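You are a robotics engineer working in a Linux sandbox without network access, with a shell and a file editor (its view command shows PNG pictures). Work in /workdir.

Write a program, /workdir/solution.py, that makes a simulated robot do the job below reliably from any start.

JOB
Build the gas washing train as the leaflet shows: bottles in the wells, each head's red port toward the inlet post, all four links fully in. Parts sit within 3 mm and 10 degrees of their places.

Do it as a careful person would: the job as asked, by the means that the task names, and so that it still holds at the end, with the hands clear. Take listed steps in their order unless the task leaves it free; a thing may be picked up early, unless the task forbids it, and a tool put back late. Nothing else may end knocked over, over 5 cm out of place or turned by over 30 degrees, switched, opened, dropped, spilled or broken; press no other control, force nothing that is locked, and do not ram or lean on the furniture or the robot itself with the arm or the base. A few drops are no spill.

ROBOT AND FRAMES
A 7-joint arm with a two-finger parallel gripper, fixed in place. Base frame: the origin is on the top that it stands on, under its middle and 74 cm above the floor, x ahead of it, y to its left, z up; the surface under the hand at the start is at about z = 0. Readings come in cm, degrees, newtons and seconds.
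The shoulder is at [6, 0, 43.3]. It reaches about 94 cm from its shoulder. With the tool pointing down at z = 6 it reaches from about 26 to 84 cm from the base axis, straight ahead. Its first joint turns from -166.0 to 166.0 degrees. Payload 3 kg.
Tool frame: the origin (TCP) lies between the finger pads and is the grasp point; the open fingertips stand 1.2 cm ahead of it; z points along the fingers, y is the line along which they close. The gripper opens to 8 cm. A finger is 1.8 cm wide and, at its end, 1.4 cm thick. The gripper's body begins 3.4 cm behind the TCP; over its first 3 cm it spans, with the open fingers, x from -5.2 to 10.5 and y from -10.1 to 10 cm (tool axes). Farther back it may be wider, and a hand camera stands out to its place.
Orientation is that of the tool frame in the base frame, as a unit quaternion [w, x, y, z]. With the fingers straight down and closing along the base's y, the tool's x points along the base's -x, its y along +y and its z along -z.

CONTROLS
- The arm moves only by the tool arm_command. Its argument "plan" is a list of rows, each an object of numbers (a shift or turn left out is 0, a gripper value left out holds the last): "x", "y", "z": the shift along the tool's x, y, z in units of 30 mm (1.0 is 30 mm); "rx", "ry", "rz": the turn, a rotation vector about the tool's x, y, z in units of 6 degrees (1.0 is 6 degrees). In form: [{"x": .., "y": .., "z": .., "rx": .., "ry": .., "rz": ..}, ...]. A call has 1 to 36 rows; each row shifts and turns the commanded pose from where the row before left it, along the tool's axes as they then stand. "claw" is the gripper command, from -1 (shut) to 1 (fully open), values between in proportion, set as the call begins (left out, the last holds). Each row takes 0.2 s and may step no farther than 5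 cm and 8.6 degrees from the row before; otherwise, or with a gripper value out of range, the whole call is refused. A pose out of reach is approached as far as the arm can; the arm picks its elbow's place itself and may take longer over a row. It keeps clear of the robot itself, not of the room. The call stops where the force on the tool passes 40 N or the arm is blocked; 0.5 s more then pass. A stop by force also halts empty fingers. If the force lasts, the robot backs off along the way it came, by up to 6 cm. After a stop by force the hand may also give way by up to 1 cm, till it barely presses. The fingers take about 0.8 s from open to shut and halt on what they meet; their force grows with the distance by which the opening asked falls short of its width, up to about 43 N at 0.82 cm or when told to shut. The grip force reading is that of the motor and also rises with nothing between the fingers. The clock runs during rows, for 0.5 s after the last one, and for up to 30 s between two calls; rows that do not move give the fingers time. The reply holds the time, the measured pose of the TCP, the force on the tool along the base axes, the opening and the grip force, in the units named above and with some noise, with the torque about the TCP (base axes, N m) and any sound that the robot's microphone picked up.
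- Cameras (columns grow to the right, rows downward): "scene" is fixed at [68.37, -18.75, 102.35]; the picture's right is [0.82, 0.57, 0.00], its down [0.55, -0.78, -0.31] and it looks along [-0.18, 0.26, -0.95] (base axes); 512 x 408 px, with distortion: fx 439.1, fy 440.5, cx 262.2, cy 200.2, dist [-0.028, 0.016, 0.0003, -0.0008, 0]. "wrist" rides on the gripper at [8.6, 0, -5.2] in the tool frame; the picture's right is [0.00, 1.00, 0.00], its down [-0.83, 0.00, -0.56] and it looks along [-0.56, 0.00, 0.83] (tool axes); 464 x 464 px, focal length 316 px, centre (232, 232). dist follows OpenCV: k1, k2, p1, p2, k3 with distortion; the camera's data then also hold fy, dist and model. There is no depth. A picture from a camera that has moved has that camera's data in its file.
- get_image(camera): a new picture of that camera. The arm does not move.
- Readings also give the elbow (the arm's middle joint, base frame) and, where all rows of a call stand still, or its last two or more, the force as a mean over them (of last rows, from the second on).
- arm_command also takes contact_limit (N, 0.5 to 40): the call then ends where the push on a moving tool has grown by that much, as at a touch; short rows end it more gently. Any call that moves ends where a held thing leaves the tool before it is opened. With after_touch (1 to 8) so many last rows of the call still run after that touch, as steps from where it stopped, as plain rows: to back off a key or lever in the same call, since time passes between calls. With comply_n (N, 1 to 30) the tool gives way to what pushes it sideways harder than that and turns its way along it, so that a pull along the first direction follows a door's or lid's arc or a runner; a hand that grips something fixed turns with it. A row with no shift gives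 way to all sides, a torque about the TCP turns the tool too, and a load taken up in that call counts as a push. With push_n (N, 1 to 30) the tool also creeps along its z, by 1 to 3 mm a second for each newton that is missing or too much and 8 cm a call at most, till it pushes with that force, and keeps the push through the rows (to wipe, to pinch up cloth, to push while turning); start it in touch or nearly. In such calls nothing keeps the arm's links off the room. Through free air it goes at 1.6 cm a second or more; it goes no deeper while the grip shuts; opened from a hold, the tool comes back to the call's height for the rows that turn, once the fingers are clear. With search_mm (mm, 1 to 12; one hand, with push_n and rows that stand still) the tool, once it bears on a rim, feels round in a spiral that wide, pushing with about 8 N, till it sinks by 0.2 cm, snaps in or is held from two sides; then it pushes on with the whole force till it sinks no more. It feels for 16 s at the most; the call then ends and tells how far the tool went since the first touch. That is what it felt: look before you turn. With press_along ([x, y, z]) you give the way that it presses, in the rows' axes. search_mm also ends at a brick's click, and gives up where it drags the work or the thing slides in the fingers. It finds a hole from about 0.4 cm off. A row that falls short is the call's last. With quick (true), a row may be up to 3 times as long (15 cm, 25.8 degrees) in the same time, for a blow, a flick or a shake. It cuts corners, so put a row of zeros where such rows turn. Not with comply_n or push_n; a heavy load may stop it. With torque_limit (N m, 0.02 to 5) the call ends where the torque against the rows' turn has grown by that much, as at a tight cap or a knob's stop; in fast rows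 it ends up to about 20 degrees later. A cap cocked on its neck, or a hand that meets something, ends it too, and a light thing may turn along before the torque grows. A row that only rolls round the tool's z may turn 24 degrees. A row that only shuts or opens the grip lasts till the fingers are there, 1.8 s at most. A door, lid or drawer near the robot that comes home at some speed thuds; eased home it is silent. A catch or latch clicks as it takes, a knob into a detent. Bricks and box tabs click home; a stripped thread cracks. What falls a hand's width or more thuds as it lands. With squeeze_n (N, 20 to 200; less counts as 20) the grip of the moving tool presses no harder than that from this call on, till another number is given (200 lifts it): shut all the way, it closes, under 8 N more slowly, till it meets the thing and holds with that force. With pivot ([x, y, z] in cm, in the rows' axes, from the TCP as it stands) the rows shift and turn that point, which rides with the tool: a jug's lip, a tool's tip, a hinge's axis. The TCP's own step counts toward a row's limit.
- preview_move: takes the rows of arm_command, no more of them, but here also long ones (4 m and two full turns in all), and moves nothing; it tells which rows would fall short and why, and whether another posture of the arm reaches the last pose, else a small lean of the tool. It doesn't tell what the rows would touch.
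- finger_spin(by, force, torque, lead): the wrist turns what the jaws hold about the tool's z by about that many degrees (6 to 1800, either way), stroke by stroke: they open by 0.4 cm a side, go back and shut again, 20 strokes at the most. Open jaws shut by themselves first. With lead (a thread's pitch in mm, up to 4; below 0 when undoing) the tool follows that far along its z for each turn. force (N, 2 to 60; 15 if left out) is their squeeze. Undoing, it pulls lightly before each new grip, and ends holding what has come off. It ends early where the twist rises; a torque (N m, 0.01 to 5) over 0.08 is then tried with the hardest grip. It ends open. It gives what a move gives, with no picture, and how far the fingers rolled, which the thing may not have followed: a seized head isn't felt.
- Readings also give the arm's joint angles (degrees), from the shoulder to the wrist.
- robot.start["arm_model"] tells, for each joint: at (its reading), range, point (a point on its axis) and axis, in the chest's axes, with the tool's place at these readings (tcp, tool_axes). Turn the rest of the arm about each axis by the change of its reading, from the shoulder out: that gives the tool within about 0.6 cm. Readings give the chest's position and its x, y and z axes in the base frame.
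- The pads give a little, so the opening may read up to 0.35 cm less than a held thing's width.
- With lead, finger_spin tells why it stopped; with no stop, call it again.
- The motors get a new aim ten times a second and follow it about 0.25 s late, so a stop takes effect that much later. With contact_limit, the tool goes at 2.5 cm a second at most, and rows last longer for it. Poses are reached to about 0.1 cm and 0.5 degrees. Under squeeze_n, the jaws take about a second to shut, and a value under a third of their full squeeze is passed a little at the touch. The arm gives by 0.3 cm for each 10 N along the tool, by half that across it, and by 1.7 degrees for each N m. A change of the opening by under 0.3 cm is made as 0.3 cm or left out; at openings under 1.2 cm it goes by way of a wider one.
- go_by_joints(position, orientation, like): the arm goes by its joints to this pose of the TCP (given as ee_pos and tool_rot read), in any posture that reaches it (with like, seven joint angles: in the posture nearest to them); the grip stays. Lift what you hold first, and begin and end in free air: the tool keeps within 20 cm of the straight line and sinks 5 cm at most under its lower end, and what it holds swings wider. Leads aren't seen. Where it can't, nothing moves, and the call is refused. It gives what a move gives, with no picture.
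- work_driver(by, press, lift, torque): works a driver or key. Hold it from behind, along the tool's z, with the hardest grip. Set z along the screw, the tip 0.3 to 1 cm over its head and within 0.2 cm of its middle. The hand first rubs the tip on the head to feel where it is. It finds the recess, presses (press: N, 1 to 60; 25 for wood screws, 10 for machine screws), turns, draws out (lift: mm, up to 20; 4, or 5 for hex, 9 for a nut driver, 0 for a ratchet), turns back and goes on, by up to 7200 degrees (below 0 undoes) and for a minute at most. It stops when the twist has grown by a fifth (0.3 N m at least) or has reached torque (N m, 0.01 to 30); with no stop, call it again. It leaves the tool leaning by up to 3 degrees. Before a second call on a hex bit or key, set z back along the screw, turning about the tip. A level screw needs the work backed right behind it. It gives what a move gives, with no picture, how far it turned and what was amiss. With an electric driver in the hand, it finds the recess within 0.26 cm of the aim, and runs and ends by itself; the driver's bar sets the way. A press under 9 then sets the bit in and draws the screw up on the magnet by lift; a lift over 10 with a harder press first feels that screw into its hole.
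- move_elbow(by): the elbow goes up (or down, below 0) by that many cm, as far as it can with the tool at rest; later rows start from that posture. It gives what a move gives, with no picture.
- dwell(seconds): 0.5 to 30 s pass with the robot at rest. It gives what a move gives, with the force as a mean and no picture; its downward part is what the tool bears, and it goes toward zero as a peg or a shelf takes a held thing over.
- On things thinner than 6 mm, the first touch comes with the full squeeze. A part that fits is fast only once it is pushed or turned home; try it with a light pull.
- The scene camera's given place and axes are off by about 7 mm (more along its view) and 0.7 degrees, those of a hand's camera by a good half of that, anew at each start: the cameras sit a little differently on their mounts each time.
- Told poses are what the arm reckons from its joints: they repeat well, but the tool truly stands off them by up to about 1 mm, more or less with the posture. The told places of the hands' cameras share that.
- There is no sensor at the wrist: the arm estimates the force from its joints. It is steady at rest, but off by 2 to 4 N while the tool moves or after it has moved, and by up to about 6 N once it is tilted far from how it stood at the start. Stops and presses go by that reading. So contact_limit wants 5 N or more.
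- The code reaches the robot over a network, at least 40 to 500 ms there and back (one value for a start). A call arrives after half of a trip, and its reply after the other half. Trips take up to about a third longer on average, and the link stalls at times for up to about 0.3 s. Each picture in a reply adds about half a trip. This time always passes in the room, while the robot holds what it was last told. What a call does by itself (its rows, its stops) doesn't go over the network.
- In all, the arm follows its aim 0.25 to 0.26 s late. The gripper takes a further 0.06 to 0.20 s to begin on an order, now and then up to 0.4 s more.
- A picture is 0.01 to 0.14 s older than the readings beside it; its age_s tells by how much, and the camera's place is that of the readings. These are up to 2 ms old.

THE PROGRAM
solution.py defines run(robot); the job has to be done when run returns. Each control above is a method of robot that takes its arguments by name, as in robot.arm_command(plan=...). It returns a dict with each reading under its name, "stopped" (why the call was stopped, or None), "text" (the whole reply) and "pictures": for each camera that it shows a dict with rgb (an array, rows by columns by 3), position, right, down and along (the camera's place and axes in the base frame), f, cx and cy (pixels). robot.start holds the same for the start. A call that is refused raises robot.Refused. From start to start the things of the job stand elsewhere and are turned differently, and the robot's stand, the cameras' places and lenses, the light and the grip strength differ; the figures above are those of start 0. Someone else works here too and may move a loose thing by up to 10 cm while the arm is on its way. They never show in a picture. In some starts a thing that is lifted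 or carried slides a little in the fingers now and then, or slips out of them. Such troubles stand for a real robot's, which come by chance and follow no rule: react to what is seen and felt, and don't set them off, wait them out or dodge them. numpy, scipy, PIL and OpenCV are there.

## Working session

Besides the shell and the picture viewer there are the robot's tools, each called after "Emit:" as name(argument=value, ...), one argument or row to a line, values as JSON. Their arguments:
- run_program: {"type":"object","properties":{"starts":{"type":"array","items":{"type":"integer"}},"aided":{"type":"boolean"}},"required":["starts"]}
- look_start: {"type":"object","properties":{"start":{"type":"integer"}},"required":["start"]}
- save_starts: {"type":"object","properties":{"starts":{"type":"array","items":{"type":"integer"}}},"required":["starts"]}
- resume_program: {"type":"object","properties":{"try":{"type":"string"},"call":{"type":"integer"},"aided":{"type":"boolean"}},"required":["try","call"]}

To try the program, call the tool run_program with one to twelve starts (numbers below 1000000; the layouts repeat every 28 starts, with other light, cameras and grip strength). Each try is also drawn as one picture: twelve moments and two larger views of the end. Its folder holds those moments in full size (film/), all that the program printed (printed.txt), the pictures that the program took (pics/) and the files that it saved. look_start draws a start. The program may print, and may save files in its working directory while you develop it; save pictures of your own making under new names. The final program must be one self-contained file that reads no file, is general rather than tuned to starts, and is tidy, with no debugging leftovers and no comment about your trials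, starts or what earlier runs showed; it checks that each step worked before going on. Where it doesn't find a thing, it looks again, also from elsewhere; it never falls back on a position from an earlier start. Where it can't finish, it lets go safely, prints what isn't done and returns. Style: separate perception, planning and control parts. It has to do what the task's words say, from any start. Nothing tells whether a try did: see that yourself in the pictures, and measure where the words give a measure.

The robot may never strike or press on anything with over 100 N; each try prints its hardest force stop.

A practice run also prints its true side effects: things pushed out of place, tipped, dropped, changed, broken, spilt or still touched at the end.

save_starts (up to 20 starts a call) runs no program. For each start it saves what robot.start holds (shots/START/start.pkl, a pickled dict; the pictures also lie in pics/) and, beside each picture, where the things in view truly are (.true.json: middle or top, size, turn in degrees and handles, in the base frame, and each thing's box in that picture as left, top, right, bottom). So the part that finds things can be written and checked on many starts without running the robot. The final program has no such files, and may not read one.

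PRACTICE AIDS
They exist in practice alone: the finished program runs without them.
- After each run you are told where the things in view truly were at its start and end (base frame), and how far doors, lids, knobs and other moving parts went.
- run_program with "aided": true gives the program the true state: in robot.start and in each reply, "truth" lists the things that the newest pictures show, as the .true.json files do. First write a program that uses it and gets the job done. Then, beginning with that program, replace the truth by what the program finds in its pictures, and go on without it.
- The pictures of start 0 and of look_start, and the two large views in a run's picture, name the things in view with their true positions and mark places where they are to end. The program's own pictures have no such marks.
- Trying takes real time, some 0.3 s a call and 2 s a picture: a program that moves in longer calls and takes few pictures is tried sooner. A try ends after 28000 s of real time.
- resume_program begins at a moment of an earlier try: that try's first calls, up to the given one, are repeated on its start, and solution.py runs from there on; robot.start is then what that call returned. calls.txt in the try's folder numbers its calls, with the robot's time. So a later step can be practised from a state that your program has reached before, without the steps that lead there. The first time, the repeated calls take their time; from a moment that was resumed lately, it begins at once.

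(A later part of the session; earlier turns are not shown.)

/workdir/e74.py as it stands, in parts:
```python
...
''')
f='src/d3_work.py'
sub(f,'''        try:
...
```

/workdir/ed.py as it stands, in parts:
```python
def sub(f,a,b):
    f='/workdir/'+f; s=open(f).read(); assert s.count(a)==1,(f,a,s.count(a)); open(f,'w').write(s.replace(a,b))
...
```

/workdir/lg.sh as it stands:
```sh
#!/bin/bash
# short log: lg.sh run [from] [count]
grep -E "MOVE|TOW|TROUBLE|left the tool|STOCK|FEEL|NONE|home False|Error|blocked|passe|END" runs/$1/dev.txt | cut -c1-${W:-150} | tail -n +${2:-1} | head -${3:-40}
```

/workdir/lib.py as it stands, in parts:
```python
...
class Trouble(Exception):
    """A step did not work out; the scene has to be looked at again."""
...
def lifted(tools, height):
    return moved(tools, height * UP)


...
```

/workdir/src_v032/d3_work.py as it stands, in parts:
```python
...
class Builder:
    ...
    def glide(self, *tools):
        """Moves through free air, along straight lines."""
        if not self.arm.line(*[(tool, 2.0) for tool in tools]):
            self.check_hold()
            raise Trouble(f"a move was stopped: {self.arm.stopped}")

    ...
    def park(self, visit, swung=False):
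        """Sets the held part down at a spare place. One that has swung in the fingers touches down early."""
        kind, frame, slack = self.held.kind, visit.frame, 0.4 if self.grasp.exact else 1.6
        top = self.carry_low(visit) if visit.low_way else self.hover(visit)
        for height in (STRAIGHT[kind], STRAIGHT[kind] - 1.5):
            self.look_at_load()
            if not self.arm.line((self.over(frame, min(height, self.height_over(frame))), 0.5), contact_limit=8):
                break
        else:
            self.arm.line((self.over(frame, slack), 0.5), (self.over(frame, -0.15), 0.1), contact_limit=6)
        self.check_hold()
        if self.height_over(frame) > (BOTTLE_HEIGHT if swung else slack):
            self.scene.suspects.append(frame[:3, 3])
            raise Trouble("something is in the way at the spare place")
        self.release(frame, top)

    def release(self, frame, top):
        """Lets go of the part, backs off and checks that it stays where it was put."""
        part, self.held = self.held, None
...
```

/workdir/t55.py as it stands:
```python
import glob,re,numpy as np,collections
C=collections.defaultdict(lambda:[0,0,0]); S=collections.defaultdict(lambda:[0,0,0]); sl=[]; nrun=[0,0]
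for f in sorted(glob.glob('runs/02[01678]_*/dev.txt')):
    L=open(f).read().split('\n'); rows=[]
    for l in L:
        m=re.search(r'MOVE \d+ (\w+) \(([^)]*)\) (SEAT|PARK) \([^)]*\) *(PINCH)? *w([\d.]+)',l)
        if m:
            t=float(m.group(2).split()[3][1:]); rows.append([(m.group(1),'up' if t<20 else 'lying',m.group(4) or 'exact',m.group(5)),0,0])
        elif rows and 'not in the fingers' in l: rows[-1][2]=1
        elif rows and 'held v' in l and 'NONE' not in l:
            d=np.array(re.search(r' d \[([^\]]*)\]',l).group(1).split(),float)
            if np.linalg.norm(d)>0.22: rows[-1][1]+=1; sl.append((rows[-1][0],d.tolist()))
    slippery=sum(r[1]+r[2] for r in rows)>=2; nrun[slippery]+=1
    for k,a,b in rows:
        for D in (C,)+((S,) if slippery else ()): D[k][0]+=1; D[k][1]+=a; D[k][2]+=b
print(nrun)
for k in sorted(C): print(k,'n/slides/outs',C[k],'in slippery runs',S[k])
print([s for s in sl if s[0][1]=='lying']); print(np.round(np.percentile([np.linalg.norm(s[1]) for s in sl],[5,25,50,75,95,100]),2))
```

```bash
cd /workdir && python3 - <<'E'
from ed import *
sub('src/d3_work.py','''            raise Trouble("something is in the way at the spare place")
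        self.release(frame, top)
''','''            raise Trouble("something is in the way at the spare place")
        if not self.grasp.exact:  # the fingertips may rest on the board, and must not scrape over it as they open
            self.glide(lifted(self.arm.pose, 0.2))
        self.release(frame, top)
''')
E
python3 build.py dev.py; awk 'length>120' lib.py | head -3; cat src/b3_parts.py
```

```text
# How far a fit lets a part be off: along three axes in cm, and about them in degrees.
FREE, LEVEL, SLIDING = (1, 1, 1, 20, 20, 20), (1, 1, 0, 0, 0, 20), (1, 1, 0, 0, 0, 0)
SNUG, HELD = (0.3, 0.3, 0.3, 2, 2, 5), (0.03, 0.06, 0.1, 0, 0)


def grip_outline(view, frame):
    """The edges of a link's blue grip that form its outline in a view."""
    eye, core = carry(inverse(frame), view.eye) - GRIP_Z * UP, GRIP_HALF - GRIP_ROUNDING
    curves = []
    for along, (a, b) in enumerate(((1, 2), (2, 0), (0, 1))):
        for side_a, side_b in itertools.product((-1, 1), repeat=2):
            if (side_a * eye[a] > core[a]) != (side_b * eye[b] > core[b]):
                points, tangents = np.zeros((5, 3)), np.tile(np.eye(3)[along], (5, 1))
                points[:, along] = np.linspace(-0.95, 0.95, 5) * core[along]
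                points[:, a], points[:, b] = side_a * core[a], side_b * core[b]
                out = unit(np.cross(tangents, eye - points))
                out *= np.sign((out * points).sum(1, keepdims=True))
                curves.append((points + GRIP_ROUNDING * out + GRIP_Z * UP, tangents, out))
    return joined(curves)


def tube_root(view, frame):
    """Where the tube enters the end of a link's grip that faces the camera."""
    end = np.sign(carry(inverse(frame), view.eye)[0]) * GRIP_HALF[0]
    spokes = circle(1.0, 24)[:, ::-1]
    points = spokes * LEG_RADIUS + (end, 0, GRIP_Z)
    sight = unit(carry(inverse(frame), view.eye) - points)
    plain = ((sight * spokes).sum(1) > 0.25) & (np.abs(sight[:, 0]) > 0.4)
    return points[plain], np.cross([1, 0, 0], spokes)[plain], spokes[plain]


def leg_lines(view, frame):
    """The middle lines of a link's legs."""
    points = np.array([(x, 0, z) for x in (-LEG_X, LEG_X) for z in np.linspace(0.4, LEG_LENGTH - 0.3, 4)])
    return points, np.tile(UP, (len(points), 1)), unit(np.cross(UP, carry(inverse(frame), view.eye) - points))


def band_line(view, frame, edge=0):
    """The middle line of a bottle's blue band, or its lower (-1) or upper (1) edge.

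    These are its near side, and its far side as seen through the mouth.
    """
    points, tangents, spokes = ring(BAND_RADIUS, (0, 0, BAND_Z + edge * BAND_WIDTH / 2), 36)
    sight = unit(carry(inverse(frame), view.eye) - points)
    facing = (sight * spokes).sum(1)
    plain = (facing > 0.22) | ((facing < -0.3) & (sight[:, 2] > 0.4))
    return points[plain], tangents[plain], np.tile(UP * (edge or 1), (plain.sum(), 1))


def end_edge(view, frame, radius, z, end, x=0.0):
    """The stretch of a cylinder's lower (end = -1) or upper (1) edge that belongs to its outline."""
    points, tangents, spokes = ring(radius, (x, 0, z), 20)
    sight = unit(carry(inverse(frame), view.eye) - points)
    outer = (sight * spokes).sum(1) * np.sign(sight[:, 2] * end) < -0.4
    return points[outer], tangents[outer], spokes[outer]


def side_outline(kind, view, frame):
    """The outline of a part's round pieces, as seen from the side."""
    if kind == "bottle":
        return joined([flanks(view, frame, BOTTLE_RADIUS, np.linspace(0.6, BAND_Z - 1.2, 7)),
                       end_edge(view, frame, BOTTLE_RADIUS, 0, -1),
                       end_edge(view, frame, BOTTLE_RADIUS, BOTTLE_HEIGHT, 1)])
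    if kind == "link":
        return joined([end_edge(view, frame, LEG_RADIUS - 0.04, 0, -1, x) for x in (-LEG_X, LEG_X)])
    return joined([flanks(view, frame, HEAD_RADIUS, np.linspace(-1.7, -0.3, 4)),
                   end_edge(view, frame, PLUG_RADIUS - 0.15, 0.1 - PLUG_END, -1),
                   flanks(view, frame, TUBE_RADIUS - 0.06, np.linspace(0.4 - HEAD_LENGTH, -5, 6), -PORT_OFFSET)])


def port_outline(view, frame, x, red, reach, solids):
    """The red ring round a port, or the edge of a plain port."""
    if red:
        return trace_outline(view, view.red_edge, frame, ring(RED_RADIUS, (x, 0, 0), 20), reach, "fall", 0.03, solids)
    return trace_outline(view, view.light, frame, ring(PORT_RADIUS, (x, 0, 0), 14), reach, "rise", 0.04, solids)


def side_on(view, frame, least):
    """Whether a view looks across the frame's z axis, by at least that angle."""
    return least < angle_between(view.eye - frame[:3, 3], frame[:3, 2]) < 180 - least


def part_outlines(kind, view, frame, reach, solids):
    """What a view shows of a part: the outline of its coloured mark first, then its other lines."""
    scale = view.scale(Part(kind, frame).mark)
    reach, close = max(2.0, reach * scale), scale > 24

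    def trace(image, curve, pattern, least, hiding=()):
        return trace_outline(view, image, frame, curve, reach, pattern, least, [*solids, *hiding])

    if kind == "link":
        grip = part_solids(kind, frame)[-1:]
        outlines = [trace(view.blue_edge, grip_outline(view, frame), "fall", 0.025)]
        if close:
            outlines += [trace(view.blue_edge, tube_root(view, frame), "rise", 0.025),
                         trace(view.light, side_outline(kind, view, frame), "step", 0.012, part_solids(kind, frame))]
        elif side_on(view, frame, 25):
            outlines.append(trace(view.busy, leg_lines(view, frame), 2 * LEG_RADIUS * scale + 1, 0.12, grip))
    elif kind == "bottle":
        lean = np.sin(np.radians(angle_between(view.eye - carry(frame, BAND_Z * UP), frame[:3, 2])))
        if BAND_WIDTH * scale * lean > 7:
            outlines = [trace(view.blue_edge, joined([band_line(view, frame, edge) for edge in (-1, 1)]), "fall", 0.01)]
        else:
            outlines = [trace(view.blue_edge, band_line(view, frame), 0.8 * BAND_WIDTH * scale * lean, 0.012)]
        if side_on(view, frame, 15 if close else 30):
            outlines.append(trace(view.light, side_outline(kind, view, frame), "step", 0.012))
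    else:
        outlines, cap = [], part_solids(kind, frame)[:1]
        if angle_between(view.eye - frame[:3, 3], frame[:3, 2]) < 78:
            outlines = [port_outline(view, frame, x, x < 0, reach, solids) for x in (-PORT_OFFSET, PORT_OFFSET)]
        outlines.append(trace(view.light, top_rim(view, frame, (0, 0, 0)), "fall", 0.04))
        if close:
            outlines.append(trace(view.light, side_outline(kind, view, frame), "step", 0.012, cap))
    return outlines


def fit_part(kind, views, frame, solids, freedom=FREE, reaches=(0.5, 0.25, 0.12), pivot=None):
    """Fits a part's pose to the views. Returns it with its agreement."""
    mark = Part(kind, frame).mark
    views = [v for v in views if v.covers(v.project(mark))]

    def tracer(guess, reach):
        return [o for view in views for o in part_outlines(kind, view, guess, reach, solids)]

    fitted = fit_pose(frame, tracer, reaches, freedom, pose(mark) if pivot is None else pivot)
    if kind == "bottle":  # pictures don't tell how it is turned about its axis, so that stays as it was
        fitted = fitted @ turn("z", heading(frame[:3, 0] @ fitted[:3, :3]))
    return fitted, agreement(kind, views, fitted, solids)


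def agreement(kind, views, frame, solids):
    """The shares of a part's mark and of its other lines that the views show where they belong."""
    close, sought = np.zeros(2), np.zeros(2)
    for view in views:
        allowed = 0.7 + 0.04 * view.scale(Part(kind, frame).mark)
        for index, outline in enumerate(part_outlines(kind, view, frame, 0.25, solids)):
            close[min(index, 1)] += (np.abs(outline.misfit(frame)) < allowed).sum()
            sought[min(index, 1)] += outline.sought
    return close / (sought + 4)


def directions(count):
    """Unit vectors spread evenly over the sphere."""
    z = np.linspace(1, -1, count)
    around = np.arange(count) * np.pi * (3 - np.sqrt(5))
    return np.c_[np.sqrt(1 - z * z) * np.cos(around), np.sqrt(1 - z * z) * np.sin(around), z]


def unrest(kind, frames, solids):
    """How far a part would stick in the solids or float above them, for each frame."""
    points = np.concatenate([s.surface(2.2) for s in part_solids(kind, np.eye(4))])
    placed = points @ frames[:, :3, :3].transpose(0, 2, 1) + frames[:, None, :3, 3]
    upright = frames[:, 2, 2] > 0.95
    gaps = [s.distance(placed).min(1) for s in solids]
    return np.abs(np.min([np.where(upright & s.holed, np.maximum(g, 0), g) for s, g in zip(solids, gaps)], axis=0))


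def leaders(frames, scores, count, apart):
    """The best frames whose z axes are that many degrees apart."""
    kept = []
    for frame in frames[np.argsort(-scores)[:200]]:
        if len(kept) < count and all(angle_between(frame[:3, 2], other[:3, 2]) > apart for other in kept):
            kept.append(frame)
    return kept


def guess_link(views, spot, solids):
    """Likely poses of a link whose grip shows as the spot."""
    point = locate_grip(views, spot, solids) if spot.thickness > 0.28 * spot.length else None
    if point is None:
        return []
    views = [v for v in views if v.sees(point, solids)]
    spins = np.array([turn("z", yaw) @ shift(z=-GRIP_Z) for yaw in range(0, 180, 15)])
    frames = (np.array([frame_along(point, z) for z in directions(260)])[:, None] @ spins).reshape(-1, 4, 4)
    frames = frames[unrest("link", frames, [s for s in solids if s.distance(point) < 6]) < 0.7]
    if not len(frames):
        return []
    corners = np.array(list(itertools.product((-0.9, 0.9), repeat=3))) * GRIP_HALF + GRIP_Z * UP
    tube = [(x, 0, z) for x in (-LEG_X, LEG_X) for z in (0.3, 1.1, 1.9, 2.7, 3.3)]
    blue = [v.blue_mask for v in views]
    metal = [cv2.GaussianBlur(v.busy * (1 - spread(b, 1.0)), (0, 0), 0.2 * v.scale(point)) for v, b in zip(views, blue)]
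    return leaders(frames, evidence(views, blue, frames, corners) + evidence(views, metal, frames, tube), 4, 35)


def guess_bottle(views, spot, solids):
    """Likely poses of a bottle, standing or lying, whose band shows as the spot."""
    guesses = []
    for level in (BOARD_TOP + BAND_Z, BOARD_TOP + BOTTLE_RADIUS + 0.8):
        point = spot.at_height(level)
        near = [v for v in views if v.sees(point, solids)]
        if not near or not 1.2 < spot.length * np.linalg.norm(point - spot.view.eye) < 5.5:
            continue
        if level > BAND_Z:
            centres = [spot.at_height(floor + BAND_Z) for floor in (0, BOARD_TOP, WELL_FLOOR)]
            steps, axes = np.arange(-1.8, 1.81, 0.2), [np.eye(4)]
        else:
            centres = [spot.at_height(z + 0.8) - 0.8 * UP for z in BOTTLE_RADIUS + np.arange(0, 2.6, 0.5)]
            steps = np.arange(-1.2, 1.21, 0.3)
            axes = [turn("z", yaw) @ turn("y", lean) for yaw in range(0, 180, 15) for lean in (72, 90, 108)]
        places = np.array([pose(centre + (x, y, 0)) for centre in centres for x in steps for y in steps])
        frames = (places[:, None] @ np.array(axes)).reshape(-1, 4, 4)
        bands = [spread(v.blue_mask - cv2.morphologyEx(v.blue_mask, cv2.MORPH_OPEN, disc(0.45 * v.scale(point))), 1.0)
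                 for v in near]
        best = frames[evidence(near, bands, frames, circle(BOTTLE_RADIUS, 14)).argmax()]
        if level > BAND_Z:
            guesses.append(best @ shift(z=-BAND_Z))
            continue
        for flip, lean in itertools.product((0, 180), (72, 90)):
            guess = pose(best[:3, 3]) @ turn("z", heading(best[:3, 2]) + flip) @ turn("y", lean) @ shift(z=-BAND_Z)
            guesses += [guess] if guess[2, 3] > 0.3 else []
    return guesses


@dataclass
class Spot:
    """A blue patch in a view; its length and thickness are angles in radians."""
    view: View
    ray: np.ndarray
    length: float
    thickness: float

    def at_height(self, z):
        return self.view.eye + np.multiply.outer((z - self.view.eye[2]) / min(self.ray[2], -0.05), self.ray)

    def belongs_to(self, part):
        """Whether it is a part's blue mark, or that mark mirrored in a link's legs."""
        points, allowed = part.mark[None], {"link": 1.6, "bottle": 2.0, "head": 0.0}[part.kind]
        if part.kind == "link" and self.thickness * np.linalg.norm(part.mark - self.view.eye) < 2.5 * LEG_RADIUS:
            points = np.r_[points, carry(part.pose, [(x, 0, z) for x in (-LEG_X, LEG_X) for z in (0.8, 2.6)])]
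        return np.linalg.norm(np.cross(points - self.view.eye, self.ray), axis=1).min() < allowed

    def is_print(self, leaflet):
        sheet = inverse(leaflet @ turn("x", LEAFLET_SLOPE))
        eye, ray = carry(sheet, self.view.eye), sheet[:3, :3] @ self.ray
        depth = -eye[2] / min(ray[2], -0.01)
        x, y, _ = eye + depth * ray
        known = np.linalg.norm(np.subtract(LEAFLET_PRINTS, (x, y)), axis=1).min() < 1.3
        return abs(x) < LEAFLET_WIDTH / 2 and 0 < y < LEAFLET_LENGTH and (known or self.length * depth < 2.1)


def blue_spots(view):
    """The blue patches in a view."""
    mask = ((view.blue_mask > 0.25) & (view.hidden == 0)).astype(np.uint8)
    inside, spots = cv2.distanceTransform(mask, cv2.DIST_L2, 3), []
    count, labels, boxes, _ = cv2.connectedComponentsWithStats(mask)
    for label in range(1, count):
        if boxes[label, cv2.CC_STAT_AREA] >= 14:
            pixels = np.argwhere(labels == label)[:, ::-1]
            middle, sides, _ = cv2.minAreaRect(pixels.astype(np.float32))
            sizes = np.array([max(sides), 2 * inside[pixels[:, 1], pixels[:, 0]].max() - 1]) / view.focal[0]
            spots.append(Spot(view, view.ray(middle), *sizes))
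    return spots


def locate_grip(views, spot, solids):
    """Where along a spot's ray the other views show a link's grip as well, or None."""
    points = spot.at_height(np.arange(0.5, TRAIN_TOP + 5, 0.15))
    ranges = np.linalg.norm(points - spot.view.eye, axis=1)
    fitting = (np.abs(spot.thickness * ranges - 1.6) < 0.9) & (np.min([s.distance(points) for s in solids], 0) > 0.35)
    fitting &= np.min([s.distance(points) for s in solids], 0) < 5
    points, score = points[fitting], np.zeros(fitting.sum())
    for view in views if len(points) else ():
        if angle_between(view.eye - points[0], -spot.ray) > 7:
            blue = cv2.GaussianBlur(view.blue_mask, (0, 0), 0.45 * view.scale(points[0]))
            score += (sample(blue, view.project(points)) - 0.3) * view.sees(points, solids)
    return points[score.argmax()] if len(points) and score.max() > 0.2 else None


def rated_fit(kind, views, guess, solids):
    """A part's pose, fitted from a guess, and how well the views bear it out."""
    frame, (mark, lines) = fit_part(kind, views, guess, solids)
    body = carry(frame, part_solids(kind, np.eye(4))[0].surface(2.2))
    shown = np.any([view.sees(body, solids) for view in views], axis=0).mean()
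    return frame, mark + 0.5 * (lines - max(0, unrest(kind, frame[None], solids)[0] - 0.3) - max(0, 0.5 - shown))


def best_fit(kind, views, guesses, solids):
    """The part that the views bear out best, starting from each guess, or None."""
    fits = sorted((rated_fit(kind, views, guess, solids) for guess in guesses), key=lambda fit: -fit[1])
    if fits and kind == "bottle" and not Part(kind, fits[0][0]).upright:
        reversed_bottle = fits[0][0] @ shift(z=BAND_Z) @ turn("y", 180) @ shift(z=-BAND_Z)
        fits.append(rated_fit(kind, views, reversed_bottle, solids))
    frame, score = max(fits, key=lambda fit: fit[1], default=(None, 0))
    return Part(kind, frame) if score > 0.75 else None


def strange_spots(view, scene):
    """The blue patches in a view that neither the known parts nor the leaflet account for."""
    spots = [spot for spot in blue_spots(view) if not any(spot.belongs_to(part) for part in scene.parts)]
    return [spot for spot in spots if scene.leaflet is None or not spot.is_print(scene.leaflet)]


def find_blue_parts(views, scene):
    """The links and bottles that the views show besides the scene's parts, and the spots left unexplained."""
    spots = sorted((s for v in views for s in strange_spots(v, scene)), key=lambda s: -s.length * s.thickness)
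    solids, known = scene.screens(), list(scene.parts)
    for kind, guess in (("link", guess_link), ("bottle", guess_bottle)):
        for spot in spots:
            if not any(spot.belongs_to(part) for part in known):
                part = best_fit(kind, views, guess(views, spot, solids), solids)
                if part and all(np.linalg.norm(part.mark - other.mark) > 1.2 for other in known):
                    known.append(part)
    return known[len(scene.parts):], [s for s in spots if not any(s.belongs_to(part) for part in known)]


def find_head(views, site, solids):
    """The pose of a head that stands upright at about the site, or None."""
    views = [v for v in views if v.sees(site[:3, 3], solids)]
    if not views:
        return None
    steps = np.arange(-1.3, 1.31, 0.1)
    frames = frames_around(pose(site[:3, 3]), steps, steps, [0])
    red = frames[evidence(views, [v.red_mask for v in views], frames, circle(RED_RADIUS - 0.12, 10)).argmax()]
    yaw = heading(site[:3, 3] - red[:3, 3])
    fits = [fit_part("head", views, red @ turn("z", yaw + aside) @ shift(x=PORT_OFFSET), solids, LEVEL, (0.25, 0.12))
            for aside in (0, -18, 18)]
    frame, (mark, lines) = max(fits, key=lambda fit: fit[1].sum())
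    return frame if mark > 0.4 and lines > 0.15 else None


def in_sight(part, view, solids):
    """Whether a view has most of a part's mark in it. A bottle's band doesn't show from straight above."""
    if part.kind == "bottle" and not side_on(view, part.pose @ shift(z=BAND_Z), 22):
        return False
    radius = {"bottle": BAND_RADIUS, "head": PORT_OFFSET + RED_RADIUS, "link": GRIP_HALF[0]}[part.kind]
    points = part.mark + circle(radius, 12) @ part.pose[:3, :3].T
    return view.sees(points, solids).mean() > 0.55


def find_again(part, view, solids):
    """The pose of a part that a view shows at about its known place, or None."""
    if part.kind == "head" and part.upright:
        return find_head([view], part.pose, solids)
    frame, (mark, _) = fit_part(part.kind, [view], part.pose, solids, LEVEL)
    return frame if mark > 0.3 else None


def resting_poses(part, level):
    """The part's pose made exact for each way it can rest on something level; level is the table's height."""
    frame, poses = part.pose, []
    if part.tilt < 14:
        floors = {"bottle": (0, BOARD_TOP, WELL_FLOOR), "link": (0, BOARD_TOP, TRAIN_TOP - PORT_DEPTH),
                  "head": (RACK_TOP + HEAD_HEIGHT, TRAIN_TOP)}[part.kind]
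        poses = [shift(*part.mark[:2], level + z) @ turn("z", heading(frame[:3, 0])) for z in floors]
    elif abs(part.tilt - 90) < 14 and (part.kind == "bottle" or part.kind == "link" and abs(frame[2, 1]) > 0.99):
        height, back = (BOTTLE_RADIUS, BAND_Z) if part.kind == "bottle" else (GRIP_HALF[1], GRIP_Z)
        flat = turn("z", heading(frame[:3, 2])) @ turn("y", 90) @ turn("z", -90 * np.sign(frame[2, 1] or 1))
        poses = [shift(*part.mark[:2], level + z + height) @ flat @ shift(z=-back) for z in (0, BOARD_TOP)]
    return [p for p in poses if abs(Part(part.kind, p).mark[2] - part.mark[2]) < 0.3]


def settle(part, views, scene):
    """Refits a part, knowing that it rests on something level, if the views allow for that."""
    solids = scene.screens(without=[part])
    free = agreement(part.kind, views, part.pose, solids)
    part.level = False
    for guess in resting_poses(part, scene.kit[2, 3]):
        frame, shares = fit_part(part.kind, views, guess, solids, (1, 1, 0.1, 0, 0, 20), (0.2, 0.12))
        frame[2, 3] = guess[2, 3]
        if part.upright or (shares.sum() > free.sum() - 0.15 and unrest(part.kind, frame[None], solids)[0] < 0.15):
            part.pose, part.level = frame, True
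    if part.kind == "bottle" and not part.upright:
        part.pose = frame_along(part.pose[:3, 3], part.pose[:3, 2])


def fit_held(kind, view, frame):
    """The pose of a part that the fingers took at the frame, or None. It may have slid down between the pads."""
    view = view.without_fingers()
    across = view.tool[:3, 1]
    level = unit(np.cross(across, UP))
    pivot = pose(view.tool[:3, 3], np.c_[level, across, np.cross(level, across)])
    best, best_score = None, 0.4
    for slide in (0, 0.3, 0.6, 0.9, 1.2, 1.55, 1.9):
        guess = moved(frame, -slide * pivot[:3, 2])
        other, (mark, lines) = fit_part(kind, [view], guess, [], (*HELD, 3 * (kind == "head")), pivot=pivot)
        score = mark + 0.3 * lines - 0.03 * bool(slide)
        if score > best_score:
            best, best_score = other, score
        if best_score > 0.85:
            break
    return best


def locate_ring(views, point, trace):
    """Where a ring near the point really is, or None. trace(view, frame, reach) finds its outline."""
    def tracer(frame, reach):
        return [trace(view, frame, max(2.0, reach * view.scale(point))) for view in views]

    frame = fit_pose(pose(point), tracer, (0.3, 0.2, 0.1), SLIDING, pose(point))
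    close = sum((np.abs(o.misfit(frame)) < 1.2).sum() for o in tracer(frame, 0.15))
    return frame[:3, 3] if close >= 8 * len(views) else None


def locate_port(views, point, red, solids):
    return locate_ring(views, point, lambda view, frame, reach: port_outline(view, frame, 0, red, reach, solids))


def locate_well(views, point, solids):
    return locate_ring(views, point, lambda view, frame, reach: trace_outline(
        view, view.light, frame, ring(WELL_RADIUS, count=32), reach, "step", 0.025, solids))


def is_gone(part, view, solids):
    """Whether a view looks right at the place of a link's grip or a bottle's band and shows no blue."""
    if part.kind == "link":
        points = part.mark + circle(0.3, 6)
    elif part.kind == "bottle" and side_on(view, part.pose @ shift(z=BAND_Z), 22):
        points = carry(part.pose, band_line(view, part.pose)[0])
    else:
        return False
    if len(points) < 6 or not view.sees(points, solids).all():
        return False
    return sample(spread(view.blue_mask, 1.0), view.project(points)).mean() < 0.08
```

```bash
cd /workdir && sed -i "s#runs/02\[01678\]_\*/dev.txt#runs/0[23]*_*/dev.txt#" t55.py && python3 t55.py | cut -c1-200; grep -h "TROUBLE" runs/02[6-9]*/dev.txt runs/03*/dev.txt | sed 's/.*TROUBLE//' | cut -c1-60 | sort | uniq -c | sort -rn; grep -l "the head is not in" runs/*/dev.txt; grep -l "the bottle is not in" runs/*/dev.txt
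```

```text
[84, 18]
('bottle', 'lying', 'PINCH', '3.2') n/slides/outs [69, 0, 2] in slippery runs [14, 0, 1]
('bottle', 'lying', 'exact', '3.2') n/slides/outs [58, 1, 0] in slippery runs [11, 1, 0]
('bottle', 'up', 'exact', '3.2') n/slides/outs [378, 1, 15] in slippery runs [74, 1, 10]
('head', 'up', 'exact', '3.4') n/slides/outs [411, 14, 3] in slippery runs [74, 9, 2]
('link', 'lying', 'PINCH', '0.6') n/slides/outs [20, 0, 2] in slippery runs [4, 0, 0]
('link', 'lying', 'PINCH', '1.8') n/slides/outs [52, 0, 6] in slippery runs [15, 0, 3]
('link', 'lying', 'PINCH', '4.4') n/slides/outs [27, 0, 2] in slippery runs [5, 0, 1]
('link', 'lying', 'exact', '4.4') n/slides/outs [99, 0, 9] in slippery runs [20, 0, 7]
('link', 'up', 'PINCH', '0.6') n/slides/outs [5, 0, 0] in slippery runs [0, 0, 0]
('link', 'up', 'PINCH', '1.3') n/slides/outs [13, 0, 1] in slippery runs [1, 0, 1]
('link', 'up', 'PINCH', '4.4') n/slides/outs [27, 0, 1] in slippery runs [8, 0, 1]
('link', 'up', 'exact', '1.3') n/slides/outs [496, 7, 5] in slippery runs [94, 7, 4]
[(('bottle', 'lying', 'exact', '3.2'), [-0.41, 0.07, 0.22])]
[0.25 0.33 0.46 0.62 1.86 2.07]
     33  no way was found to go on
     17  the link is not in the fingers
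     11  the bottle is not in the fingers
      7  a move was stopped: the held thing left the tool; the comma
      3  a bottle is not where it should be
      2  the head is not in the fingers
      2  the hand met something on its way to the bottle
      2  something is in the way at the spare place
      1  the bottle did not go in
      1  something was touched on the way
      1  something unknown is in the way
      1  a link is not where it should be
runs/020_start40/dev.txt
runs/026_start90/dev.txt
runs/028_start185/dev.txt
runs/015_start15/dev.txt
runs/015_start21/dev.txt
runs/020_start39/dev.txt
runs/021_start29/dev.txt
runs/021_start49/dev.txt
runs/021_start53/dev.txt
runs/021_start55/dev.txt
runs/026_start86/dev.txt
runs/026_start90/dev.txt
runs/026_start91/dev.txt
runs/027_start154/dev.txt
runs/027_start155/dev.txt
runs/028_start187/dev.txt
runs/028_start194/dev.txt
runs/029_start233/dev.txt
runs/030_start225/dev.txt
runs/030_start237/dev.txt
```

```bash
cd /workdir && for r in 020_start40 026_start90 028_start185; do echo == $r; n=$(grep -n "the head is not in" runs/$r/dev.txt | head -1 | cut -d: -f1); sed -n "$((n-7)),$((n+12))p" runs/$r/dev.txt | cut -c1-190; tail -2 runs/$r/printed.txt; done; cat src/a2_solids.py
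```

```text
== 020_start40
 231.3 #155   home True off [ 0.04 -0.01  0.05] F [ 0.   1.3 -0.1]
 234.7 #158   confirm v42 head  [0.83 0.68] d [ 0.06 -0.01  0.  ] (5.71 -0.03 12.80 t0.0 y-1.9) ERR[-0.04  0.   -0.03] tt0
 234.7 #158 MOVE 6 head (23.53 6.28 11.40 t0.0 y-22.3) SEAT (0.00 0.00 12.80 t0.0 y0.0)  w3.4 lean 0/0 cost 2.4 0.9 cpu 0
 239.3 #161   confirm v43 head  [0.83 0.74] d [-0.06 -0.05  0.  ] (23.47 6.23 11.40 t0.0 y-21.0) ERR[-0.09 -0.01 -0.03] tt0
 243.2 #163   confirm v44 head  [0.83 0.52] d [0.02 0.05 0.  ] (23.49 6.25 11.40 t0.0 y-20.4) ERR[-0.08  0.01 -0.03] tt0
 249.5 #167   stop: stopped in row 4: the held thing left the tool; the commanded pose is now the measured one F [-0.1, -0.7, -1.1] w 0.0
 249.5 #167   forget head (23.47 6.21 19.14 t0.0 y-20.4)
 249.5 #167 TROUBLE the head is not in the fingers
 257.6 #174 STOCK 48 views; missing []
 257.6 #174     head (23.50 -12.30 11.40 t0.0 y23.8) level
 257.6 #174     link (8.99 -16.01 1.00 t0.0 y25.1) level
 257.6 #174     link (-3.59 -12.49 1.00 t0.0 y0.1) level
 257.6 #174     link (-17.82 -16.12 1.00 t0.0 y28.9) level
 257.6 #174     link (-9.10 -7.30 1.00 t0.0 y73.2) level
 257.6 #174     head (23.48 6.19 11.40 t0.0 y-18.1) level
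 257.6 #174 MOVE 7 head (23.48 6.19 11.40 t0.0 y-18.1) SEAT (0.00 0.00 12.80 t0.0 y0.0)  w3.4 lean 0/0 cost 2.2 0.9 cpu 0
 261.3 #177   confirm v48 head  [0.83 0.69] d [-0.03 -0.06  0.  ] (23.45 6.13 11.40 t0.0 y-18.0) ERR[-0.11 -0.02 -0.03] tt0
 265.3 #179   confirm v49 head  [0.83 0.53] d [0.09 0.06 0.  ] (23.53 6.17 11.40 t0.0 y-17.1) ERR[-0.03  0.03 -0.03] tt0
 277.1 #187   held v50 [0.83 0.38] d [ 0.   -0.02  0.03] rot [-0.    0.   -0.41] ERR[0.03 0.03 0.  ] tt0 w 3.3
 277.1 #187   confirm v50 bottle  [0.78 0.  ] d [0.08 0.01 0.  ] (0.03 -0.04 2.20 t0.0 y10.3) ERR[-0.03  0.08 -0.03] tt0
the head is not in the fingers; looking again
The gas washing train is built.
== 026_start90
 478.7 #266   home True off [ 0.07 -0.01 -0.01] F [0.8 2.3 1. ]
 482.1 #269   confirm v72 head  [0.83 0.67] d [-0.03 -0.06  0.  ] (-0.01 -0.09 12.80 t0.0 y-0.7) 
 482.1 #269 MOVE 11 head (23.53 -12.33 11.40 t0.0 y19.6) SEAT (-5.60 0.00 12.80 t0.0 y0.0)  w3.4 lean 0/0 cost 2.0 0.8 cpu 0
 487.0 #272   confirm v73 head  [0.83 0.63] d [-0.03 -0.05  0.  ] (23.50 -12.38 11.40 t0.0 y24.0) 
 491.0 #274   confirm v74 head  [0.83 0.67] d [-0.06  0.06  0.  ] (23.46 -12.36 11.40 t0.0 y24.6) 
 497.9 #278   stop: stopped in row 4: the held thing left the tool; the commanded pose is  F [-0.4, 1.6, 0.4] w 0.0 at [82.98, -3.7, 18.2]
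 497.9 #278   forget head (23.47 -12.36 18.66 t0.0 y24.2)
 497.9 #278 TROUBLE the head is not in the fingers
 505.5 #285 STOCK 78 views; missing []
 505.5 #285     link (-19.75 -7.70 1.00 t0.0 y152.1) level
 505.5 #285     link (12.07 8.85 1.00 t0.0 y30.2) level
 505.5 #285     link (-21.47 -14.52 1.00 t0.0 y-0.5) level
 505.5 #285     link (-14.52 -7.32 1.00 t0.0 y65.5) level
 505.5 #285     head (23.51 -12.30 11.40 t0.0 y22.6) level
 505.5 #285 MOVE 12 head (23.51 -12.30 11.40 t0.0 y22.6) SEAT (-5.60 0.00 12.80 t0.0 y0.0)  w3.4 lean 0/0 cost 1.9 0.8 cpu 1
 509.7 #288   confirm v78 head  [0.83 0.67] d [-0.01 -0.05  0.  ] (23.50 -12.36 11.40 t0.0 y22.3) 
 513.8 #290   confirm v79 head  [0.83 0.57] d [0.03 0.06 0.  ] (23.55 -12.34 11.40 t0.0 y22.2) 
 526.1 #298   held v80 [0.83 0.42] d [-0.01 -0.04  0.04] rot [ 0.    0.   -0.74]  w 3.3
 526.1 #298   confirm v80 bottle  [0.85 0.  ] d [0.03 0.03 0.  ] (-5.63 -0.03 2.20 t0.0 y-14.9) 
 526.1 #298   seat at (-5.63 -0.03 12.80 t0.0 y0.0)
the head is not in the fingers; looking again
The gas washing train is built.
== 028_start185
 492.1 #287   home True off [ 0.08  0.01 -0.01] F [ 0.2 -0.6  1.4]
 494.9 #290   confirm v79 head  [0.83 0.67] d [-0.06  0.02  0.  ] (5.52 0.05 12.80 t0.0 y0.4) 
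 494.9 #290 MOVE 10 head (23.48 6.38 11.40 t0.0 y-19.2) SEAT (0.00 0.00 12.80 t0.0 y-0.0)  w3.4 lean 0/0 cost 2.4 0.8 cpu 1
 499.3 #293   confirm v80 head  [0.83 0.61] d [ 0.02 -0.04  0.  ] (23.50 6.34 11.40 t0.0 y-22.6) 
 502.7 #295   confirm v81 head  [0.83 0.67] d [ 0.06 -0.02  0.  ] (23.57 6.37 11.40 t0.0 y-21.0) 
 508.3 #299   stop: stopped in row 4: the held thing left the tool; the commanded pose is  F [-0.5, -0.6, 1.9] w 0.0 at [83.07, 20.07, 18.33]
 508.3 #299   forget head (23.60 6.40 18.65 t0.1 y-21.0)
 508.3 #299 TROUBLE the head is not in the fingers
 516.4 #306 STOCK 85 views; missing []
 516.4 #306     head (23.50 -12.29 11.40 t0.0 y20.3) level
 516.4 #306     link (11.91 9.00 1.00 t0.0 y-149.6) level
 516.4 #306     link (-18.00 8.98 1.00 t0.0 y-179.7) level
 516.4 #306     link (-14.69 -17.56 1.64 t90.0 y49.5) level
 516.4 #306     link (31.36 -22.45 0.64 t90.0 y101.0) level
 516.4 #306     head (23.43 6.29 11.40 t0.0 y-24.6) level
 516.4 #306 MOVE 11 head (23.43 6.29 11.40 t0.0 y-24.6) SEAT (0.00 0.00 12.80 t0.0 y-0.0)  w3.4 lean 0/0 cost 2.3 0.9 cpu 1
 521.5 #309   confirm v85 head  [0.83 0.53] d [0.09 0.03 0.  ] (23.52 6.32 11.40 t0.0 y-21.6) 
 525.2 #311   confirm v86 head  [0.83 0.48] d [0.04 0.05 0.  ] (23.56 6.36 11.40 t0.0 y-18.4) 
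 536.2 #319   held v87 [0.83 0.33] d [-0.01 -0.05  0.03] rot [-0.   -0.   -0.32]  w 3.31
 536.2 #319   confirm v87 bottle  [0.84 0.  ] d [0.03 0.02 0.  ] (-0.03 0.02 2.20 t0.0 y45.0) 
the head is not in the fingers; looking again
The gas washing train is built.
@dataclass
class Solid:
    """A box, or a cylinder round its frame's z axis. Upright parts can stand in a holed one."""
    frame: np.ndarray
    half: np.ndarray
    round: bool = False
    holed: bool = False
    floor: bool = False

    def distance(self, points):
        local = np.abs((points - self.frame[:3, 3]) @ self.frame[:3, :3])
        if self.round:
            excess = np.stack([np.hypot(local[..., 0], local[..., 1]), local[..., 2]], -1) - self.half[1:]
        else:
            excess = local - self.half
        return np.linalg.norm(np.maximum(excess, 0), axis=-1) + np.minimum(excess.max(-1), 0)

    def hides(self, eye, points):
        """Which points it hides from the eye."""
        half = self.half * ([0.9, 0.9, 1] if self.round else 1) - 0.08
        start = (eye - self.frame[:3, 3]) @ self.frame[:3, :3]
        way = (points - eye) @ self.frame[:3, :3] + 1e-9
        first, second = (-half - start) / way, (half - start) / way
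        enter, leave = np.minimum(first, second).max(-1), np.maximum(first, second).min(-1)
        return (enter < leave) & (enter > 0) & (enter < 1 - 0.3 / np.linalg.norm(way, axis=-1))

    def surface(self, spacing):
        """Points on its surface."""
        steps = [np.linspace(-h, h, int(np.ceil(2 * h / spacing)) + 1) for h in self.half]
        if self.round:
            count = max(6, int(2 * np.pi * self.half[0] / spacing))
            rings = [circle(self.half[0], count, (0, 0, z)) for z in steps[2]]
            return carry(self.frame, np.concatenate(rings + [[[0, 0, -self.half[2]], [0, 0, self.half[2]]]]))
        grid = np.stack(np.meshgrid(*steps), -1).reshape(-1, 3)
        return carry(self.frame, grid[(np.abs(grid) > self.half - 1e-6).any(1)])


def box(frame, x, y, z, **marks):
    """The box that spans the ranges x, y and z of a frame."""
    spans = np.array([x, y, z], float)
    return Solid(frame @ pose(spans.mean(1)), np.abs(spans[:, 1] - spans[:, 0]) / 2, **marks)


def cylinder(frame, x, y, z, radius, **marks):
    return Solid(frame @ shift(x, y, np.mean(z)), np.array([radius, radius, abs(z[1] - z[0]) / 2]), True, **marks)


def span(middle, half):
    return middle - half, middle + half


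def part_solids(kind, frame):
    if kind == "bottle":
        return [cylinder(frame, 0, 0, (0, BOTTLE_HEIGHT), BOTTLE_RADIUS, holed=True)]
    if kind == "head":
        return [cylinder(frame, 0, 0, (-HEAD_HEIGHT, 0), HEAD_RADIUS, holed=True),
                cylinder(frame, 0, 0, (-PLUG_END, -HEAD_HEIGHT), PLUG_RADIUS),
                cylinder(frame, -PORT_OFFSET, 0, (-HEAD_LENGTH, -PLUG_END), TUBE_RADIUS)]
    legs = [cylinder(frame, x, 0, (0, GRIP_Z), LEG_RADIUS) for x in (-LEG_X, LEG_X)]
    bridge = box(frame, span(0, LEG_X), span(0, LEG_RADIUS), span(GRIP_Z, LEG_RADIUS))
    return legs + [bridge, Solid(frame @ shift(z=GRIP_Z), GRIP_HALF)]


def stand_solids():
    base = np.eye(4)
    return [box(base, (-22, 14.5), (-13.5, 23), (6.3, 10.3)), cylinder(base, 3, 0, (0, 7), 10.0),
            cylinder(base, 5, 0, (10, 24), 8.5), cylinder(base, 6, 0, (24, 50), 8.0),
            cylinder(base, -17, 18, (10, 140), 4.5)]


def kit_solids(kit):
    rack_y = np.mean(RACK_Y)
    sides = [box(kit, span(RACK_X, RACK_HALF[0]), span(rack_y + s * (RACK_HALF[1] - 0.3), 0.3), (1, RACK_TOP))
             for s in (-1, 1)]
    return sides + [
        box(kit, (-200, 200), (-200, 200), (-50, 0), floor=True),
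        box(kit, span(BOARD_MIDDLE[0], BOARD_HALF[0]), span(BOARD_MIDDLE[1], BOARD_HALF[1]), (-1, BOARD_TOP),
            floor=True),
        box(kit, span(0, BLOCK_HALF[0]), span(0, BLOCK_HALF[1]), (0, BLOCK_TOP), holed=True),
        box(kit, span(0, STRIP_HALF[0]), span(STRIP_Y, STRIP_HALF[1]), (0, STRIP_TOP), holed=True),
        box(kit, span(RACK_X, RACK_HALF[0]), span(rack_y, RACK_HALF[1]), (RACK_TOP - 0.9, RACK_TOP), holed=True),
        cylinder(kit, POST_X, 0, (BLOCK_TOP, TRAIN_TOP), HEAD_RADIUS, holed=True),
        box(kit, (POST_X - 3.5, POST_X), span(0, 0.6), (6.3, 8.5))]


def under_rack(kit):
    """The room under the rack, which the hand can't get to from above."""
    return box(kit, span(RACK_X, 0.3), span(np.mean(RACK_Y), RACK_HALF[1]), (0, RACK_TOP))


def room_solids(kit):
    """The walls behind and beside the kit and the shelf over the back of the table, each with a wide margin."""
    return [box(kit, (-200, 200), (46, 200), (-50, 200)), box(kit, (62, 200), (-200, 200), (-50, 200)),
            box(kit, (-200, 200), (18, 200), (64, 200))]


def leaflet_solids(leaflet):
    """The sheet, with the room behind it where its prop stands."""
    sheet = leaflet @ turn("x", LEAFLET_SLOPE)
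    return [box(sheet, span(0, LEAFLET_WIDTH / 2 + 0.3), (-8, LEAFLET_LENGTH + 0.5), (-17, 0.1))]


class Scene:
    """What is known of the table: the kit's frame, the leaflet's frame and the loose parts."""

    def __init__(self):
        self.kit, self.leaflet, self.parts = None, None, []
        self.suspects = []  # points where something unknown was glimpsed

    def of_kind(self, kind, seated=None):
        return [p for p in self.parts if p.kind == kind and seated in (None, p.seated)]

    def fixtures(self):
        if self.kit is None:
            return stand_solids() + [box(np.eye(4), (-200, 200), (-200, 200), (-1, LEAFLET_HEIGHT))]
        solids = stand_solids() + room_solids(self.kit) + kit_solids(self.kit)
        if self.leaflet is None:
            return solids + [box(self.kit, (-35, 40), (16, 60), (0, LEAFLET_HEIGHT))]
        return solids + leaflet_solids(self.leaflet)

    def solids(self, without=()):
        loose = [s for p in self.parts if p not in without for s in part_solids(p.kind, p.pose)]
        return self.fixtures() + loose

    def loose_solids(self, without=()):
        solids = [s for p in self.parts if p not in without and not p.seated for s in part_solids(p.kind, p.pose)]
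        return solids + [cylinder(np.eye(4), x, y, (0, BOARD_TOP + BOTTLE_HEIGHT), 4.0) for x, y, _ in self.suspects]

    def screens(self, without=()):
        """The solids that can hide a part from the camera."""
        return self.solids(without=[*without, *self.of_kind("bottle"), *self.of_kind("link")])

    def seat(self, kind, index):
        """The pose of a part in the finished train."""
        if kind == "bottle":
            return self.kit @ shift(WELL_X[index], 0, WELL_FLOOR)
        if kind == "head":
            return self.kit @ shift(WELL_X[index], 0, TRAIN_TOP)
        return self.kit @ shift(WELL_X[index] - PORT_OFFSET - LEG_X, 0, TRAIN_TOP - PORT_DEPTH)

    def seat_of(self, part):
        """The index of the seat that a part is in, or None."""
        for index in range(4):
            seat = self.seat(part.kind, index)
            if np.linalg.norm(part.mark - Part(part.kind, seat).mark) < 0.6 and part.tilt < 10:
                yaw = angle_between(part.pose[:3, 0], seat[:3, 0])
                if {"bottle": 0, "head": yaw, "link": min(yaw, 180 - yaw)}[part.kind] < 9:
                    return index
        return None

    def open_seats(self, kind):
        return sorted(set(range(4)) - {self.seat_of(part) for part in self.of_kind(kind, seated=True)})

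    def seated_at(self, kind, index):
        return next(part for part in self.of_kind(kind, seated=True) if self.seat_of(part) == index)

    def head_sites(self):
        """Where a head can stand: in the rack, or on a bottle in a well."""
        rack = [self.kit @ shift(RACK_X, y, RACK_TOP + HEAD_HEIGHT) for y in RACK_Y]
        return rack + [self.seat("head", index) for index in range(4)]

    def missing(self):
        return [kind for kind in STAGES if len(self.of_kind(kind)) < 4]

    def is_near(self, point):
        """Whether a point is on or round the board, where a part may be."""
        return (np.abs(carry(inverse(self.kit), point)[:2] - BOARD_MIDDLE) < np.add(BOARD_HALF, 20)).all()

    def finished_train(self):
        return [s for kind in STAGES for index in range(4) for s in part_solids(kind, self.seat(kind, index))]
```

```bash
cd /workdir && n=$(grep -n "TROUBLE" runs/032_start303/dev.txt | head -1 | cut -d: -f1); sed -n "$((n-10)),$((n+12))p" runs/032_start303/dev.txt | cut -c1-200; for r in 297 304; do echo; W=170 ./lg.sh 032_start$r | grep -B2 -A5 TROUBLE; done
```

```text
 569.2 #287    ring [0.06 0.01 0.  ]
 569.2 #287    ring [0.06 0.   0.  ]
 569.2 #287   seat at (8.53 0.02 11.60 t0.0 y1.6)
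 572.4 #290   held v74 [0.56 0.44] d [0. 0. 0.] rot [0. 0. 0.]  w 1.27
 575.6 #292   stop: stopped in row 6: the force on the tool changed by as much as was aske F [0.2, -0.7, 0.6] w 1.27 at [67.95, 8.79, 15.11]
 575.6 #292   home True off [ 0.05  0.02 -0.03] F [ 0.2 -0.7  0.6]
 578.2 #295   confirm v75 link  [0.79 0.  ] d [-0.08 -0.    0.  ] (8.45 0.02 11.60 t0.0 y1.3) 
 578.2 #295 MOVE 11 link (3.93 -12.00 1.78 t12.8 y-2.3) SEAT (2.80 0.00 11.60 t0.0 y-0.0)  w1.3 lean 13/0 cost 0.9 0.1 cpu 0 
 582.8 #299   confirm v76 link  [0.29 0.  ] d [0.03 0.1  0.  ] (3.94 -11.89 1.78 t12.8 y-0.8) 
 582.8 #299   forget link (3.93 -12.00 1.78 t12.8 y-2.3)
 582.8 #299 TROUBLE a link is not where it should be
 590.9 #305 STOCK 80 views; missing []
 590.9 #305     link (-4.19 -6.80 1.00 t0.0 y-131.4) level
 590.9 #305     link (18.56 14.45 0.72 t75.3 y34.3) 
 590.9 #305     link (3.63 -12.49 1.00 t0.0 y0.0) level
 590.9 #305 MOVE 12 link (3.63 -12.49 1.00 t0.0 y0.0) SEAT (2.80 0.00 11.60 t0.0 y-0.0)  w1.3 lean 0/0 cost 2.2 0.0 cpu 0 
 595.8 #308   confirm v80 link  [0.79 0.14] d [ 0.01 -0.04  0.  ] (3.64 -12.54 1.00 t0.0 y-0.5) 
 599.7 #310   confirm v81 link  [0.79 0.69] d [-0.05  0.05  0.  ] (3.59 -12.48 1.00 t0.0 y-0.6) 
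 607.5 #316   held v82 [0.53 0.72] d [-0.01  0.01  0.02] rot [-0. -0. -0.]  w 1.27
 607.5 #316    ring [0.07 0.01 0.  ]
 607.5 #316    ring [ 0.01 -0.02  0.  ]
 607.5 #316   seat at (2.92 -0.05 11.60 t0.0 y0.3)
 610.7 #319   held v83 [0.27 0.56] d [ 0. -0.  0.] rot [-0. -0.  0.]  w 1.27

 527.1 #340 MOVE 13 link (-14.70 -17.55 1.64 t90.0 y49.6) PARK (-20.35 -4.99 1.64 t90.0 y30.0) PINCH w1.8 lean 0/0 cost 1.7 3.1 cpu 62 LOW5 h1.7 yaw 19
 577.4 #352   stop: stopped in row 21: the held thing left the tool; the commanded pose is F [-0.8, -0.4, -0.8] w 0.0 at [38.68, 7.65, 4.06]
 577.4 #352 TROUBLE the link is not in the fingers
 606.0 #370 STOCK 97 views; missing []
 606.0 #370 MOVE 14 link (-17.59 -9.69 1.64 t90.0 y49.4) PARK (-20.35 -4.99 1.64 t90.0 y30.0) PINCH w1.8 lean 2/2 cost 1.7 2.6 cpu 68 LOW4 h1.7 yaw 26
 679.0 #400 STOCK 104 views; missing []
 679.0 #400 MOVE 15 link (-20.47 -5.08 1.64 t90.0 y31.2) PARK (-21.50 6.00 1.00 t0.0 y180.0)  w4.4 lean 50/40 cost 1.5 3.6 cpu 60 LOW2 h3.0 yaw 149
 746.4 #424 MOVE 16 link (-21.51 6.08 1.00 t0.0 y179.6) SEAT (-2.80 0.00 11.60 t0.0 y180.0)  w1.3 lean 0/0 cost 0.3 0.1 cpu 0 

 590.5 #341 MOVE 13 link (-27.72 -5.25 1.64 t90.0 y-2.5) PARK (-24.50 9.00 1.00 t0.0 y150.0)  w4.4 lean 50/40 cost 0.9 4.3 cpu 13 LOW2 h3.0 yaw 152
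 622.7 #353   stop: stopped in row 1: the held thing left the tool; the commanded pose is  F [1.0, -1.4, 0.9] w 0.0 at [26.84, 11.35, 4.31]
 622.7 #353 TROUBLE the link is not in the fingers
 649.2 #371 STOCK 96 views; missing []
 649.2 #371 MOVE 14 link (-27.67 -5.37 1.64 t90.0 y0.5) PARK (-24.50 9.00 1.00 t0.0 y150.0)  w4.4 lean 50/40 cost 0.9 4.2 cpu 16 LOW2 h3.0 yaw 150
 698.6 #391 MOVE 15 link (-24.56 9.08 1.00 t0.0 y148.5) SEAT (-8.40 0.00 11.60 t0.0 y180.0)  w1.3 lean 0/0 cost 0.7 0.2 cpu 1 
 737.4 #418 END cpu 110
```

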